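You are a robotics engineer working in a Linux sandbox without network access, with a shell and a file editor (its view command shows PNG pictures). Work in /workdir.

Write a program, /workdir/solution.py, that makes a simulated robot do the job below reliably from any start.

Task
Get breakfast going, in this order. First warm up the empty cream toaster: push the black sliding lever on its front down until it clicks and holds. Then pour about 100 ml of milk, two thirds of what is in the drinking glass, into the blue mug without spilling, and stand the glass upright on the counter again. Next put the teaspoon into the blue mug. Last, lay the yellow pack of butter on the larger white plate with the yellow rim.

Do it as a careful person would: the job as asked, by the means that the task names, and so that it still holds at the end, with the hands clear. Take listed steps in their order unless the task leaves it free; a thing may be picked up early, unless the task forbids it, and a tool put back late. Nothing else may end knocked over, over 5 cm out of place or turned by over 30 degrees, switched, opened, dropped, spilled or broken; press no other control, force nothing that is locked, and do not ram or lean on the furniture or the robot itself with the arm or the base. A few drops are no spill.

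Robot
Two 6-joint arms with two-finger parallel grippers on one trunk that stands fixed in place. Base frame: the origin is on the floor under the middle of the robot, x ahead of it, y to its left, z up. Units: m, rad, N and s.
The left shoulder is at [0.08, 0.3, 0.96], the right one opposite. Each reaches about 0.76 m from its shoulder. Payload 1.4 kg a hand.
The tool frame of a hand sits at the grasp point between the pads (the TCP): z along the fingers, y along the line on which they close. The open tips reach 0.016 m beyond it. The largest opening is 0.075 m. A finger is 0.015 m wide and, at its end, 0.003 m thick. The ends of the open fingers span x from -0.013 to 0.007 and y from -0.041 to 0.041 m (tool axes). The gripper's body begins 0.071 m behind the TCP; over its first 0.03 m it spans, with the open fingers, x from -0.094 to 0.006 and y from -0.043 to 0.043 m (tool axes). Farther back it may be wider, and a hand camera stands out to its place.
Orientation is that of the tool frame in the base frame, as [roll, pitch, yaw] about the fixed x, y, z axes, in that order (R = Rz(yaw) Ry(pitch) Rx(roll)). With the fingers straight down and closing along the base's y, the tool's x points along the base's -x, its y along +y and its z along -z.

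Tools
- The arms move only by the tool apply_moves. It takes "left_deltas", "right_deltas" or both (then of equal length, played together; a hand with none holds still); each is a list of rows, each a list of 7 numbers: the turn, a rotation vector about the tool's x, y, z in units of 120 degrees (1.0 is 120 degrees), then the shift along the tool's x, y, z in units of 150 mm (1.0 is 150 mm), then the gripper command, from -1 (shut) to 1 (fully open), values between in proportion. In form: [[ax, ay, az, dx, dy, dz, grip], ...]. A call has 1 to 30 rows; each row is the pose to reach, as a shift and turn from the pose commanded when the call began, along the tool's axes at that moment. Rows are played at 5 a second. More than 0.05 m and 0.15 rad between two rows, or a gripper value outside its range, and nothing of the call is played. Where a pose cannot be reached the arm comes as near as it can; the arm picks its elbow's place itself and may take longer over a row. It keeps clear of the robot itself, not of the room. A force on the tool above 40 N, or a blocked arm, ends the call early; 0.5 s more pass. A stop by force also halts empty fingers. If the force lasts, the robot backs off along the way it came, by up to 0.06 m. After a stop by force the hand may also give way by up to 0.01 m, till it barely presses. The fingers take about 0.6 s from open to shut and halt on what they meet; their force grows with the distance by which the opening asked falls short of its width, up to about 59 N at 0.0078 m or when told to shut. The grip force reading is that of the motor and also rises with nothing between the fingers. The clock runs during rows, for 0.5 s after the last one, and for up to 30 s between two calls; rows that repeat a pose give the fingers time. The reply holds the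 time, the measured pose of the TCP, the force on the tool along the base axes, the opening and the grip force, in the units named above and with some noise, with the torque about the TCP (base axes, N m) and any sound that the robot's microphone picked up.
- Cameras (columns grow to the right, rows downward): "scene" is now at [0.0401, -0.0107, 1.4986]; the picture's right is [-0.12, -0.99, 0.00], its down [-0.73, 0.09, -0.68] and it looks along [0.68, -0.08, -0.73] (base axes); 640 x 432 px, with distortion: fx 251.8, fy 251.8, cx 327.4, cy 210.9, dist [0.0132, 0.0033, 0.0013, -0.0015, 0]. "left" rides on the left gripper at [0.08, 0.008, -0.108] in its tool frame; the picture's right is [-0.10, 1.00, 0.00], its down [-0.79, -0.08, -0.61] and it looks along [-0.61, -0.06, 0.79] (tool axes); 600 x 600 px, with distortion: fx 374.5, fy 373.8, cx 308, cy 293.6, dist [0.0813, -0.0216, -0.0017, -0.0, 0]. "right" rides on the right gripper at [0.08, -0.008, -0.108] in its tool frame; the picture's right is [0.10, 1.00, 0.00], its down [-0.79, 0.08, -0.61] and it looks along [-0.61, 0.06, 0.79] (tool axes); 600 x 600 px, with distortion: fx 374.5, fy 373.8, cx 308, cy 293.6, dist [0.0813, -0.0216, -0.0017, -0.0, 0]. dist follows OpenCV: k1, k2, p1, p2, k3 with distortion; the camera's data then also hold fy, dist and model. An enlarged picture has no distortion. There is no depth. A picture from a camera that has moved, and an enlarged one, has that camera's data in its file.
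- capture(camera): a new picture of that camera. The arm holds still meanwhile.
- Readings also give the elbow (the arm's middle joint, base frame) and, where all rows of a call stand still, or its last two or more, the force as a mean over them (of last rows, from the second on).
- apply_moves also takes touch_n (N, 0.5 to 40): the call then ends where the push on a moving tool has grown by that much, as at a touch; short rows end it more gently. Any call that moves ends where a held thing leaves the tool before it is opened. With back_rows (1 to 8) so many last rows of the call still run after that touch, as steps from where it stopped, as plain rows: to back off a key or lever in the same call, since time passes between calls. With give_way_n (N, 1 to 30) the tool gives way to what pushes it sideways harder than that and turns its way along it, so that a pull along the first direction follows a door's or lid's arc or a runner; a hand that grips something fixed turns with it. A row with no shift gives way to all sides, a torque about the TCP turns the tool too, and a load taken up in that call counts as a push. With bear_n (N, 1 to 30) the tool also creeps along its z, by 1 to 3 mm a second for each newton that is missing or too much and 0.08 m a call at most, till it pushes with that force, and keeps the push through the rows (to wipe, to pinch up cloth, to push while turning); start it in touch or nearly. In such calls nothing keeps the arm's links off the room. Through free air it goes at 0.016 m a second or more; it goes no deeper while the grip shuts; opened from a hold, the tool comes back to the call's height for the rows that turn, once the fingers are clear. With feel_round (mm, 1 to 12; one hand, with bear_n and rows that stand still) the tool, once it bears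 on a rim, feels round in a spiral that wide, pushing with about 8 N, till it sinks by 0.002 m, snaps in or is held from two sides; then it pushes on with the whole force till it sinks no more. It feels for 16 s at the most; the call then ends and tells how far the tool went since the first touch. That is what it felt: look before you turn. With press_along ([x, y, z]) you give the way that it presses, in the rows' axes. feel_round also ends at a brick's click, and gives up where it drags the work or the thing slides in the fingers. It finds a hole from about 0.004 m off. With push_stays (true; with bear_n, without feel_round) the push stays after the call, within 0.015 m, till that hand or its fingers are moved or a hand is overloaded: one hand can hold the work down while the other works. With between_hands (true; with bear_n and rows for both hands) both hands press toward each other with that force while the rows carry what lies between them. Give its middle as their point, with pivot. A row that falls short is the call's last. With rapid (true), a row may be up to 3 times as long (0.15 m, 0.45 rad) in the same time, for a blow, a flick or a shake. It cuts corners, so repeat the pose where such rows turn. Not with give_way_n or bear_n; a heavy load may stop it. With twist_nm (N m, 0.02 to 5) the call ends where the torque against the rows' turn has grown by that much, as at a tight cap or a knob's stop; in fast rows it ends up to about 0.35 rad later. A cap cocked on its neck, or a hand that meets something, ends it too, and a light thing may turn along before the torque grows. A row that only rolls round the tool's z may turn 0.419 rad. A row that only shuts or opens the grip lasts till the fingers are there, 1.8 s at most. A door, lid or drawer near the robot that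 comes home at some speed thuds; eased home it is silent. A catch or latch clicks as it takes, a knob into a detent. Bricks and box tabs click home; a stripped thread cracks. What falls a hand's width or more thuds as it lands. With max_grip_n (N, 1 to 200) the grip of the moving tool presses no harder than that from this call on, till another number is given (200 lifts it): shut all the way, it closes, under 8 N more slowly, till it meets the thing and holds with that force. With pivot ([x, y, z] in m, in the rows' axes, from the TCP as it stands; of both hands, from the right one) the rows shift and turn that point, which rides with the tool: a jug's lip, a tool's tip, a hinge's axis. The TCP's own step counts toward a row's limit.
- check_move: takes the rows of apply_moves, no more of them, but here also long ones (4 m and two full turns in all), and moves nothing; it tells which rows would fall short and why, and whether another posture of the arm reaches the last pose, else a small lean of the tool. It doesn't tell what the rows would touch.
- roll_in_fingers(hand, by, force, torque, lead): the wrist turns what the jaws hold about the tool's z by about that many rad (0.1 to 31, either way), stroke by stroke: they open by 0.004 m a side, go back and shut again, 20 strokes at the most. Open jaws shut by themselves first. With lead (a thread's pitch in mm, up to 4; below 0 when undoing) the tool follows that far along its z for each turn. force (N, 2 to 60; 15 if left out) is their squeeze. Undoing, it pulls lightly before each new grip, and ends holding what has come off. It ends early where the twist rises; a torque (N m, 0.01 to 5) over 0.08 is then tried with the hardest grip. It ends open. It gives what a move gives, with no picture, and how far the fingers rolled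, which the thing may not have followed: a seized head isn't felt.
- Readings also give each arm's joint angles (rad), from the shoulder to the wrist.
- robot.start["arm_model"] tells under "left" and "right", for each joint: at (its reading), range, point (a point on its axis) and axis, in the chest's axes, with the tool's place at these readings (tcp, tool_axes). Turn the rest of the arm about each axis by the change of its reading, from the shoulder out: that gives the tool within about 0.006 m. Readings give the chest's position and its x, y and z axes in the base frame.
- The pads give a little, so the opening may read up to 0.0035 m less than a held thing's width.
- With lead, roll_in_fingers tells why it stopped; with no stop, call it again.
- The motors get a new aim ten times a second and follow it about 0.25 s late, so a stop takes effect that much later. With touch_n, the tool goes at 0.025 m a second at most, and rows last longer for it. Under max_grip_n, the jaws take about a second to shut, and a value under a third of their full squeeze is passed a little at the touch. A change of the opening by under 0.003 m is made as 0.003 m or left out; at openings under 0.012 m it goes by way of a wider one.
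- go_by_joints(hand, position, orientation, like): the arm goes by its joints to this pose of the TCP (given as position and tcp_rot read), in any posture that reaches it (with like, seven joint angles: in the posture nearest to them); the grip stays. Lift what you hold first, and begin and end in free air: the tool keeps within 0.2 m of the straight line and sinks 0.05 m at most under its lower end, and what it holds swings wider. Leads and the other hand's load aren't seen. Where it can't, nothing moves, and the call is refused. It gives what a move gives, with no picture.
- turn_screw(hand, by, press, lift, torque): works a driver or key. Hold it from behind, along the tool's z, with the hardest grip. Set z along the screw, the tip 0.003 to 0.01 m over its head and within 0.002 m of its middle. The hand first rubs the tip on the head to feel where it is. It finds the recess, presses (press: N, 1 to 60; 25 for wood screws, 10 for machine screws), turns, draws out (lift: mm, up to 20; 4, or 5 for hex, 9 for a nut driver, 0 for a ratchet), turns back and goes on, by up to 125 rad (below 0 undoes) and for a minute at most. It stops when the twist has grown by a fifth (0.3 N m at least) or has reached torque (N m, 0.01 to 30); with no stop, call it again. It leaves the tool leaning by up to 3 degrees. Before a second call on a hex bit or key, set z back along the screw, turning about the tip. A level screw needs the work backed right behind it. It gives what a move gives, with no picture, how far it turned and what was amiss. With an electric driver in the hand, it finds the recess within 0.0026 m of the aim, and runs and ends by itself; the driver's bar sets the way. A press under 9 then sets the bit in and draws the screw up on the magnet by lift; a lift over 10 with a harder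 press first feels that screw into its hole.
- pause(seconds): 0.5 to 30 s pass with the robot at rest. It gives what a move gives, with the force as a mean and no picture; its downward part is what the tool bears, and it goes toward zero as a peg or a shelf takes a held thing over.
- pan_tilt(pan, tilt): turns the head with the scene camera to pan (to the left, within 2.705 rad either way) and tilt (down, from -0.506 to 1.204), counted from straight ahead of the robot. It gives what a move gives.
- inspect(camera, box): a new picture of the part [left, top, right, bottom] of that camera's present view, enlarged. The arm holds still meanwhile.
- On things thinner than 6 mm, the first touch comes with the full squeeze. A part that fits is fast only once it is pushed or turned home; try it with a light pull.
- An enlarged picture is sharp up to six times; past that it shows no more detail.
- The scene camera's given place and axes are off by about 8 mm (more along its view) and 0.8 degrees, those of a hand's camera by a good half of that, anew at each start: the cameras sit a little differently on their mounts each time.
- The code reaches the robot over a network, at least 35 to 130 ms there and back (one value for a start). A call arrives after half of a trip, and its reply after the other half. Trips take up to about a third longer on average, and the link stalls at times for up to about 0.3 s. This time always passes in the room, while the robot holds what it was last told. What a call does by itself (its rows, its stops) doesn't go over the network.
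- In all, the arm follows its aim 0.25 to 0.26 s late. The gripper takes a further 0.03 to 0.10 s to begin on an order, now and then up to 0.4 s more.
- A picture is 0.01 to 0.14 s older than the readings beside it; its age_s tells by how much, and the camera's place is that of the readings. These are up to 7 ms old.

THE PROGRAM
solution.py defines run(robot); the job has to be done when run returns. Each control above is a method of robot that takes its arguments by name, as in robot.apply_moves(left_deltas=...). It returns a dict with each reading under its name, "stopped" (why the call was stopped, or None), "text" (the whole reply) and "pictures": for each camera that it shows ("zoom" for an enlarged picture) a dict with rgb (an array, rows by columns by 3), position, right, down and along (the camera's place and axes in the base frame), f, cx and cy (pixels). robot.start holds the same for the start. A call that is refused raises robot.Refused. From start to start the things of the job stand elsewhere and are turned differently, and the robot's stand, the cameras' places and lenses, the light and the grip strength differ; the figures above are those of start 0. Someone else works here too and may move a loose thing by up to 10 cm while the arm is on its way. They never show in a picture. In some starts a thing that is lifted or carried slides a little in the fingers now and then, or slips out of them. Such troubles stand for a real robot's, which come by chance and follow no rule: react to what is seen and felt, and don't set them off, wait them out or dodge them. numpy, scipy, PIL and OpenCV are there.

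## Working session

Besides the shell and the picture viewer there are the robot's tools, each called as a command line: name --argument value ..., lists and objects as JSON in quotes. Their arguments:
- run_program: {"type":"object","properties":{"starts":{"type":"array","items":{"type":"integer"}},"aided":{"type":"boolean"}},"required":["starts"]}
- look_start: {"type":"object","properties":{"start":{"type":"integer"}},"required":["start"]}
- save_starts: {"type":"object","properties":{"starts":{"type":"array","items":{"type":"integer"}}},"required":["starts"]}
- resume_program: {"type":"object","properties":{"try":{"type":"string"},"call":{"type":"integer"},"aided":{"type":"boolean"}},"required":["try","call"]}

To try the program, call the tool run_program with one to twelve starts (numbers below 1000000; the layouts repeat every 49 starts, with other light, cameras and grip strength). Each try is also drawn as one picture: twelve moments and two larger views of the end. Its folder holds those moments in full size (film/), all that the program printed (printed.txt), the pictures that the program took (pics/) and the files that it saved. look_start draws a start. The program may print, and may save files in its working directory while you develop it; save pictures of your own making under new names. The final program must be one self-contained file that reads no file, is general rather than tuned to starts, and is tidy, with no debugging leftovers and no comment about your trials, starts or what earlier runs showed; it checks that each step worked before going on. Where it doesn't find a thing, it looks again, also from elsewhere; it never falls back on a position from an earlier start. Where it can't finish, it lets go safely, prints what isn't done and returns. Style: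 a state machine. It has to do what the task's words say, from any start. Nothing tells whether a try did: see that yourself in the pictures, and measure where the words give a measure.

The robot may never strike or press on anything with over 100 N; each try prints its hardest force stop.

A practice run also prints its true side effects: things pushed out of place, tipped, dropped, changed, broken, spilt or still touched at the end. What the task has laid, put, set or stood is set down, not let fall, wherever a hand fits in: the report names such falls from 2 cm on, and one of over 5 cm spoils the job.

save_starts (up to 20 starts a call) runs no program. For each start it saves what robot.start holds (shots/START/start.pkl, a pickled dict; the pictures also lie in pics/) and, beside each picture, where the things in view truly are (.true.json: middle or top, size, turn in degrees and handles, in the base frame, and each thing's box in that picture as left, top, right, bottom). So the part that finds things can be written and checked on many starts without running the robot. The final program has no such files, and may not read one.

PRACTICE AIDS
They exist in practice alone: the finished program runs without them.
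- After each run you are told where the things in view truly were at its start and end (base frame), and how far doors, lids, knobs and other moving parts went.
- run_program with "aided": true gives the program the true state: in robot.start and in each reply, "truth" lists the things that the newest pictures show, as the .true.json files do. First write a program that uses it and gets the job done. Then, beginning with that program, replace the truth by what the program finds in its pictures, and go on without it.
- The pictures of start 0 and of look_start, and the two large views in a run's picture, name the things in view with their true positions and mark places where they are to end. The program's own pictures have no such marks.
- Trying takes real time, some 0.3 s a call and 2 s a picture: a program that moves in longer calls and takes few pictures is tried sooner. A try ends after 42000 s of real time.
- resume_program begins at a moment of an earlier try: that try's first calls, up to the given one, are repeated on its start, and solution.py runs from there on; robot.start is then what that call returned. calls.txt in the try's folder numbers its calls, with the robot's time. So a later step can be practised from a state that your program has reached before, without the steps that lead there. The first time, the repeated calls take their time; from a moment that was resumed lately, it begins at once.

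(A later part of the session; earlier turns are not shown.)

```bash
cd /workdir; cat src/70_job.py
```

```text
# ---------------------------------------------------------------- the job
class Job:
    """A state machine: each state is a method that returns the next one."""

    STRIP = [on_counter((0.58, y), 0.03) for y in (0.27, -0.03, -0.36, -0.62)]
    THINGS = dict(plate=0.0, toaster=0.2, mug=-0.35, glass=-0.25, butter=0.3, spoon=0.2)  # where along the counter the search begins
    TRIES = 6

    def __init__(self, robot):
        self.robot = robot
        self.arms = self.left, self.right = Arm(robot, "left"), Arm(robot, "right")
        self.head, self.head_error = None, np.zeros(6)
        self.at, self.room, self.handles = {}, Room(counter=lambda p: p[..., 2] - COUNTER), []
        self.depth = self.keep = self.dark = None
        self.pours, self.poured, self.dipped = 0, False, False
        self.steps = [("look over the counter", self.surveyed, self.survey),
                      ("push the toaster's lever down", self.toaster_is_on, self.press_lever),
                      ("pour the milk and stand the glass on the counter", self.milk_is_poured, self.take_glass),
                      ("put the teaspoon into the mug", self.spoon_is_in, self.take_spoon),
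                      ("lay the butter on the plate", self.butter_is_on, self.take_butter)]
        self.tries = self.troubles = 0

    def run(self):
        state = self.next_step
        while state:
            try:
                state = state()
            except (Trouble, self.robot.Refused, ValueError, cv2.error) as trouble:
                print(f"{state.__name__}: {trouble}")
                self.troubles += 1
                state = None if state == self.give_up else self.recover if self.troubles < 2 * self.TRIES else self.give_up

    # ------------------------------------------------------------ seeing
    def place(self, name):
        return self.at[name][:3, 3]

    def zoom(self, point, half=0.16):
        """The head's enlarged view of so many metres to either side of a point, without what the arms hide."""
        (column, row), width = self.head.project(point), half / self.head.pixel_size(point)
        box = np.clip([column - width, row - 0.675 * width, column + width, row + 0.675 * width], 0, self.head.free.shape[::-1] * 2)
        view = View(self.robot.inspect(camera="scene", box=[int(edge) for edge in box])["pictures"]["zoom"])
        view.T = nudged(view.T, self.head_error)
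        view.hide(self.left.parts() + self.right.parts(), 8)
        return view

    def note(self, name, frame):
        if name == "butter" and name in self.at and frame[:3, 0] @ self.at[name][:3, 0] < 0:
            frame = frame @ pose(R=turn(np.pi * UP))
        solids = dict(plate=plate_solid, toaster=toaster_solid, glass=glass_solid, butter=butter_solid, spoon=spoon_solid)
        self.at[name], self.room[name] = frame, mug_solid(frame, self.handles) if name == "mug" else solids[name](frame)

    def note_left(self, arm, load):
        """Notes that a load has come to rest under the place where the hand has it."""
        frame = arm.pose @ load.frame
        yaw = 0.0 if load.name == "glass" else bearing(frame[:3, 0])
        self.note(load.name, lying([*frame[:2, 3], yaw], self.lift_at(frame[:3, 3])))

    def lift_at(self, point):
        """The height of what a thing lies on there."""
        radius = np.hypot(*(point - self.place("plate"))[:2]) if "plate" in self.at else np.inf
        return plate_height(radius) if radius < PLATE_RADIUS else 0.0

    def find(self, name, view, near, reach):
        """The frame of a thing that the view shows, or None."""
        last = self.at.get(name)
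        if name == "toaster":
            return find_toaster(view)
        if name == "plate":
            found = find_plate(view)
            return None if found is None else pose(found)
        if name == "mug":
            found = find_mug(view, [near])
            if found:
                still = last is not None and moved(last, pose(found[0])) < 0.008
                both = np.intersect1d(self.handles, found[1]) if still else []
                self.handles = both if len(both) else found[1]
            return found and pose(found[0])
        if name == "glass":
            found = find_glass(view, [(near, self.depth)] if self.depth else [])
            self.depth = found[1] if found else self.depth
            return found and pose(found[0])
        search = lambda lift: find_butter(view, lift, last) if name == "butter" else find_spoon(view, near, reach, lift, last)
        found = search(self.lift_at(near))
        if found is not None and abs(self.lift_at(found[:3, 3]) - self.lift_at(near)) > 0.003:
            found = search(self.lift_at(found[:3, 3]))
        return found

    def spot(self, name, view, near=None, reach=0.12):
        """Looks for a thing in a view and notes its place; tells whether it was found."""
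        frame = self.find(name, view, self.place(name) if near is None else near, reach)
        if frame is not None:
            self.note(name, frame)
        return frame is not None

    def glance(self, name):
        return self.spot(name, self.zoom(self.place(name) + 0.03 * UP))

    def haunts(self, name):
        """Points all over the counter, those first that are nearest to where a thing is expected."""
        expected = self.place(name) if name in self.at else on_counter((0.55, self.THINGS[name]))
        points = [on_counter((x, y)) for x in (0.54, 0.68) for y in np.arange(0.36, -0.7, -0.16)]
        return sorted(points, key=lambda point: np.linalg.norm(point - expected))

    def scan(self, name):
        """Looks for a thing with the head: at its last place, then along the counter."""
        return name in self.at and self.glance(name) or any(self.spot(name, self.zoom(point + 0.03 * UP), point) for point in self.haunts(name))

    def seek(self, name):
        """Finds a thing: with the head, or else from the hands."""
        if self.scan(name):
            return
        for point in self.haunts(name)[:6]:
            arm = self.left if point[1] > -0.1 else self.right
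            arm.travel(arm.vantage(point, self.room, 1.35, 0.25), self.around(arm))
            found = self.spot(name, arm.look(), point, 0.15)
            self.park(arm)
            if found:
                return
        raise Trouble(f"the {name} is not to be seen")

    def watch_mug(self, arm, view):
        """Makes sure, as far as a hand's view shows it, that the mug is still in its place."""
        view.hide([carry(self.at["glass"], glass_balls()[:, :3])] if "glass" in self.room else [], 12)
        view.hide([carry(arm.pose, arm.load.balls[:, :3])] if arm.load else [], 12)
        if self.troubles < 3 and mug_is_missing(view, self.place("mug")):
            self.spot("mug", view)
            raise Trouble("the mug is no longer where it was")

    # ------------------------------------------------------------ moves that the steps share
    def around(self, arm):
        """The room with the other hand in it."""
        other = self.right if arm is self.left else self.left
        return Room(self.room, hand=other.solid(other.pose, other.opening))

    def parked(self, arm):
        side = np.sign(arm.kinematics.base[1])
        return pose((0.24, 0.52 * side, 1.0), tool_axes(0.9 * side, 1.3))

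    def park(self, arm):
        if not arm.load and np.linalg.norm((self.parked(arm) - arm.pose)[:3, 3]) > 0.05:
            arm.travel(self.parked(arm), self.around(arm))

    def ready(self, arm):
        """Calibrates a hand's camera with the fingertips in front of the plate."""
        for far, swing in ((0.25, 0), (0.23, 0.3), (0.27, -0.3)):
            if not arm.calibrated:
                arm.grip(OPEN)
                arm.travel(arm.vantage(self.place("plate") + PLATE_FLOOR * UP, self.room, 1.2, far, 0.1, swing), self.room)
                arm.look(calibrating=True)

    def approach(self, arm, name, grasp, opening):
        """Brings the hand to a thing, looking at it again on the way."""
        planned = self.at[name]
        goal = lambda: self.at[name] @ inverse(planned) @ grasp

        def confirm():
            view = arm.look()
            seen = self.spot(name, view, reach=0.03)
            if moved(planned, self.at[name]) > 0.015 or not (seen or self.tries > 2):
                raise Trouble(f"the {name} is not seen where it was")
            if name == "glass":
                self.watch_mug(arm, view)

        if arm.asked != opening:
            arm.grip(opening)
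        arm.travel(arm.stand_off(grasp, 0.11, 0.03 * (name == "glass")), self.room)
        confirm()
        arm.go(backed(goal(), NEAR), arm.STEADY)
        confirm()
        arm.settle(backed(goal(), NEAR), 0.0015)
        arm.enter(goal())

    def hold(self, arm, name, force, least, most):
        """Shuts the fingers on a thing, whose width between them has to be within these bounds."""
        arm.grip(0, max_grip_n=force)
        if not least < arm.opening < most:
            raise Trouble(f"the fingers missed the {name}")
        arm.look()
        arm.load = Load(name, inverse(arm.pose) @ self.at[name], self.at[name])
        self.room.pop(name)

    def set_down(self, arm, goal):
        """Lowers the load till it stands, lets go and draws the hand back."""
        above, low, left = shifted(goal, 0.012 * UP), shifted(goal, -0.003 * UP), np.inf
        arm.go(above, arm.SLOW)
        arm.look()
        arm.settle(above, 0.003)
        arm.glide([nudged(arm.command(low), between(arm.command(above), arm.aim)), arm.error.read(low)], arm.SLOW)
        for _ in range(3):
            arm.look()
            before, left = left, (arm.pose - low)[2, 3]
            if not 0.006 < left < before - 0.002:
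                break
            arm.glide([shifted(arm.aim, -left * UP)], arm.SLOW)
        self.note_left(arm, arm.load)
        arm.let_go()

    # ------------------------------------------------------------ states: the order of the steps
    def next_step(self):
        """Goes on with the first step that is not seen to be done."""
        while self.steps:
            _, done, begin = self.steps[0]
            if not done():
                self.tries += 1
                return begin if self.tries <= self.TRIES else self.give_up
            self.steps.pop(0)
            self.tries = self.troubles = 0
        return None

    def recover(self):
        """Draws the empty hands back, puts back what was picked up, and parks the arms. A spoon that was handed over stays in the hand."""
        for arm in sorted(self.arms, key=lambda arm: arm.load is not None):
            if arm.dropped:
                self.note_left(arm, arm.dropped)
                arm.dropped = None
            if arm.load and arm.load.home is not None:
                goal = plan_rest(arm, self.room)
                arm.travel(shifted(goal, 0.02 * UP), self.around(arm), arm.STEADY, level=True)
                self.set_down(arm, goal)
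            elif not arm.load and arm.entered is not None:
                arm.let_go()
        for arm in self.arms:
            self.park(arm)
        if self.right.load:
            self.seek("mug")
            return self.put_spoon
        return self.next_step

    def give_up(self):
        """Tells what is not done, and lowers what is still held till it touches."""
        for words, _, _ in self.steps:
            print("Not done:", words)
        for arm in self.arms:
            if arm.load:
                height = carry(arm.pose, arm.load.balls[:, :3])[:, 2].min() - COUNTER
                arm.play([shifted(arm.aim, -down * UP) for down in np.linspace(0, height + 0.015, 25)], touching=True, touch_n=3)
                arm.let_go()
        return None

    # ------------------------------------------------------------ states: the counter
    def surveyed(self):
        return all(name in self.at for name in self.THINGS)

    def survey(self):
        if self.head is None:
            for arm in self.arms:
                arm.follow([shifted(arm.pose, (min(0.3 - arm.pose[0, 3], 0), 0, 0.015)), self.parked(arm)], arm.FAST)
            self.robot.pan_tilt(pan=0.0, tilt=0.82)
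            self.head = View(self.robot.capture(camera="scene")["pictures"]["scene"])
        self.head_error = np.zeros(6)
        tiles = [self.zoom(point, 0.25) for point in self.STRIP]
        for tile in tiles[1:2] + tiles:
            if (plate := find_plate(tile)) is not None:
                self.head_error = seat_head(tile, plate)
                break
        for tile in tiles:
            tile.T = nudged(tile.T, self.head_error)
        self.left.map = self.right.map = CounterMap(tiles)
        nearest = {name: np.abs(np.array(self.STRIP)[:, 1] - y).argmin() for name, y in self.THINGS.items()}
        missing = [name for name, k in nearest.items() if name == "spoon" or not self.spot(name, tiles[k], self.STRIP[k])]
        for name in missing:
            self.room["clutter"] = self.room.without("clutter").clutter(self.left.map)
            self.seek(name)
        self.room["clutter"] = self.room.without("clutter").clutter(self.left.map)
        return self.next_step

    # ------------------------------------------------------------ states: the toaster
    def toaster_is_on(self):
        view = self.zoom(carry(self.at["toaster"], (0, 0, 0.1)), 0.18)
        if not self.spot("toaster", view):
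            self.seek("toaster")
        drop = lever_drop(view, self.at["toaster"]) or 0.0
        self.room["lever"] = union(lever_solid(self.at["toaster"], 0), lever_solid(self.at["toaster"], drop))
        return drop > LEVER_TRAVEL - 0.015

    def press_lever(self):
        arm, toaster = self.left, self.at["toaster"]
        self.ready(arm)
        arm.grip(0)
        touch, out = plan_press(arm, toaster, self.room), NEAR * toaster[:3, 0]
        arm.travel(shifted(touch, out + 0.005 * UP), self.room)
        arm.look()
        arm.go(shifted(touch, 0.012 * UP), arm.STEADY)
        arm.look()
        arm.settle(shifted(touch, 0.01 * UP), 0.002)
        sunk, firm = lambda: (touch - arm.pose)[2, 3], 0
        for _ in range(24):
            before = sunk()
            miss = between(arm.pose, shifted(touch, -min(before + 0.025, LEVER_TRAVEL + 0.015) * UP))
            reply = arm.play([nudged(arm.aim, share * miss) for share in (0.25, 0.5, 0.75, 1, 1)], touching=True)
            firm += sunk() > LEVER_TRAVEL - 0.01 and sunk() - before < 0.002
            if firm > 2 * self.tries - 1 or reply["stopped"] or arm.force[2] > 32 or sunk() > LEVER_TRAVEL + 0.015:
                break
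        arm.go(shifted(touch, (0.012 - sunk()) * UP), arm.STEADY)
        arm.go(shifted(arm.pose, out + 0.01 * UP), arm.STEADY)
        self.park(arm)
        return self.next_step

    # ------------------------------------------------------------ states: the milk
    def enough_poured(self):
        self.poured |= self.pours > 0 and milk_volume(self.depth) < self.keep + 8 + 8 * self.pours
        return self.poured

    def milk_is_poured(self):
        self.seek("glass")
        if self.enough_poured():
            return True
        self.seek("mug")
        return False

    def tilts(self):
        """The glass's tilt when the milk comes to its lip, and the one at which enough runs out within a second or two."""
        return tilt_keeping(milk_volume(self.depth)), tilt_keeping(self.keep) + 0.052

    def weigh_glass(self):
        """Sees how the glass sits in the fingers and how much milk it holds; gives the view."""
        arm, view = self.right, self.right.look()
        found = refit_glass(view, arm.pose @ arm.load.frame, arm.pose[:3, 1], self.depth)
        if found:
            arm.load.frame, self.depth = inverse(arm.pose) @ found[0], found[1]
        elif self.tries < 3:
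            raise Trouble("the glass is not as expected in the fingers")
        arm.load.fill(milk_volume(self.depth))
        return view

    def take_glass(self):
        arm = self.right
        self.ready(arm)
        if not self.pours:
            self.keep = np.mean([milk_volume(self.depth) - 100, milk_volume(self.depth) / 3])
        grasp = plan_glass_grasp(arm, self.place("glass"), self.place("mug"), self.room.without("glass"), *self.tilts())
        self.approach(arm, "glass", grasp, OPEN)
        self.hold(arm, "glass", 45, 2 * GLASS_RADIUS - 0.006, 2 * GLASS_RADIUS + 0.005)
        self.weigh_glass()
        arm.go(shifted(arm.pose, 0.035 * UP), arm.SLOW)
        self.watch_mug(arm, self.weigh_glass())
        return self.pour_milk

    def pour_milk(self):
        arm, glass, mug = self.right, self.right.load, self.place("mug")
        if self.enough_poured():
            return self.stand_glass
        brim, last = self.tilts()
        toward, spin, cost = plan_pour(arm, inverse(glass.frame), arm.pose, mug, self.room, brim, last, 0.002)
        if not np.isfinite(cost):
            raise Trouble("there is no way to pour")
        at = lambda tilt: pouring(mug, toward, spin, tilt, brim) @ inverse(glass.frame)
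        arm.travel(at(0), self.room, arm.STEADY, level=True)
        self.watch_mug(arm, self.weigh_glass())
        poised = brim - 0.12
        arm.follow([at(tilt) for tilt in np.linspace(0, poised, 12)], arm.STEADY)
        try:
            self.watch_mug(arm, arm.look())
            arm.settle(at(poised), 0.003)
            offset, aims = between(arm.command(at(poised)), arm.aim), []
            for tilt in np.linspace(poised, last, 8)[1:]:
                glass.fill(np.interp(tilt, (brim, last), (milk_volume(self.depth), self.keep)))
                aims.append(nudged(arm.command(at(tilt)), offset))
            self.pours += 1
            arm.glide(aims, 0.01)
            self.robot.pause(seconds=1.0)
            self.depth *= self.keep / milk_volume(self.depth)
        finally:
            reached = np.arccos((arm.pose @ glass.frame)[2, 2])
            arm.proceed([at(tilt) for tilt in np.linspace(reached, 0, 16)], 0.022)
        self.weigh_glass()
        return self.pour_milk

    def stand_glass(self):
        arm = self.right
        arm.travel(shifted(plan_rest(arm, self.room), 0.02 * UP), self.room, arm.STEADY, level=True)
        self.weigh_glass()
        self.set_down(arm, plan_rest(arm, self.room))
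        self.park(arm)
        return self.next_step

    # ------------------------------------------------------------ states: the spoon
    def spoon_is_in(self):
        """It is when more dark shows in the mug than before, or when it was let go in there and lies nowhere else."""
        self.seek("mug")
        dark = dark_in_mug(self.zoom(self.place("mug") + 0.03 * UP), self.place("mug"))
        if self.dark is not None and dark > self.dark + 2e-5 or self.dipped and not self.scan("spoon"):
            return True
        self.dark, self.dipped = dark, False
        for name in ("plate", "butter"):
            self.glance(name)
        self.seek("spoon")
        return False

    def take_spoon(self):
        floor = max(0.003 - 0.0015 * self.tries, -0.003)
        for arm in self.arms:
            grasp, cost = plan_spoon_grasp(arm, self.at["spoon"], self.room, floor)
            if np.isfinite(cost):
                self.approach(arm, "spoon", grasp, PINCH)
                self.hold(arm, "spoon", 40, 0.0015, 0.012)
                arm.load.frame = pinched(arm.load.frame, NECK)
                arm.go(shifted(arm.pose, 0.03 * UP), arm.SLOW)
                return self.pass_spoon if arm is self.left else self.lay_on_plate
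        raise Trouble("there is no way to take the spoon")

    def pass_spoon(self):
        """The left hand offers the handle to the right one. If the hands can't meet, it turns the spoon round on the plate."""
        giver, taker = self.arms
        holds = [(hold, plan_dip(taker, hold, self.place("mug"), self.room)[2]) for hold in spoon_holds(-0.05, degrees(-30, 75, 15))]
        meeting = plan_pass(giver, taker, [pair for pair in holds if np.isfinite(pair[1])], self.place("plate"), self.room)
        if meeting is None:
            return self.lay_on_plate
        give, hold = meeting
        taker.grip(2 * PINCH)
        giver.travel(give, self.around(giver))
        giver.look()
        spoon = giver.pose @ giver.load.frame
        take = spoon @ inverse(hold)
        taker.travel(backed(take, NEAR), Room(self.around(taker), spoon=spoon_solid(spoon)))
        taker.look()
        taker.settle(backed(take, NEAR), 0.0015)
        taker.enter(take)
        taker.grip(0, max_grip_n=40)
        if not 0.001 < taker.opening < 0.008:
            raise Trouble("the right hand missed the spoon's handle")
        taker.load = Load("spoon", hold, None)
        giver.let_go()
        self.park(giver)
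        return self.put_spoon

    def put_spoon(self):
        arm = self.right
        self.glance("mug")
        over, inside, cost = plan_dip(arm, arm.load.frame, self.place("mug"), self.room)
        if not np.isfinite(cost):
            raise Trouble("there is no way to the mug")
        arm.travel(over, self.room)
        self.watch_mug(arm, arm.look())
        arm.settle(over, 0.003)
        arm.proceed([over, inside], arm.SLOW)
        self.note_left(arm, arm.load)
        self.room.pop("spoon")
        self.dipped = True
        arm.let_go()
        self.park(arm)
        return self.next_step

    # ------------------------------------------------------------ states: the butter
    def butter_is_on(self):
        self.seek("plate")
        self.seek("butter")
        return np.linalg.norm((self.place("butter") - self.place("plate"))[:2]) < 0.05

    def take_butter(self):
        for arm in self.arms:
            grasp, cost = plan_butter_grasp(arm, self.at["butter"], self.place("plate"), self.room)
            if np.isfinite(cost):
                self.approach(arm, "butter", grasp, OPEN)
                self.hold(arm, "butter", 10, BUTTER[1] - 0.007, BUTTER[1] + 0.01)
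                arm.load.frame = pinched(arm.load.frame, CORE)
                arm.go(shifted(arm.pose, 0.035 * UP), arm.SLOW)
                return self.lay_on_plate
        return self.turn_butter

    def turn_butter(self):
        arm = self.left
        touch, push = plan_turn(arm, self.at["butter"], self.place("plate"), self.room)
        self.approach(arm, "butter", touch, 0)
        arm.proceed([touch, shifted(touch, push)], arm.SLOW)
        arm.let_go()
        self.park(arm)
        return self.next_step

    def lay_on_plate(self):
        """Lays down the butter, or the spoon with its bowl toward the left arm."""
        arm = self.left if self.left.load else self.right
        facing = bearing(self.left.kinematics.base - self.place("plate")) if arm.load.name == "spoon" else None
        arm.look()
        for _ in range(3):
            plate = self.place("plate")
            goal, cost = plan_laying(arm, arm.load, plate, self.room, facing)
            if not np.isfinite(cost):
                raise Trouble("there is no way to the plate")
            arm.travel(shifted(goal, 0.03 * UP), self.room, arm.STEADY, level=True)
            if not self.glance("plate") or np.linalg.norm(self.place("plate") - plate) < 0.008:
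                break
        self.set_down(arm, goal)
        self.park(arm)
        return self.next_step


def run(robot):
    Job(robot).run()
```

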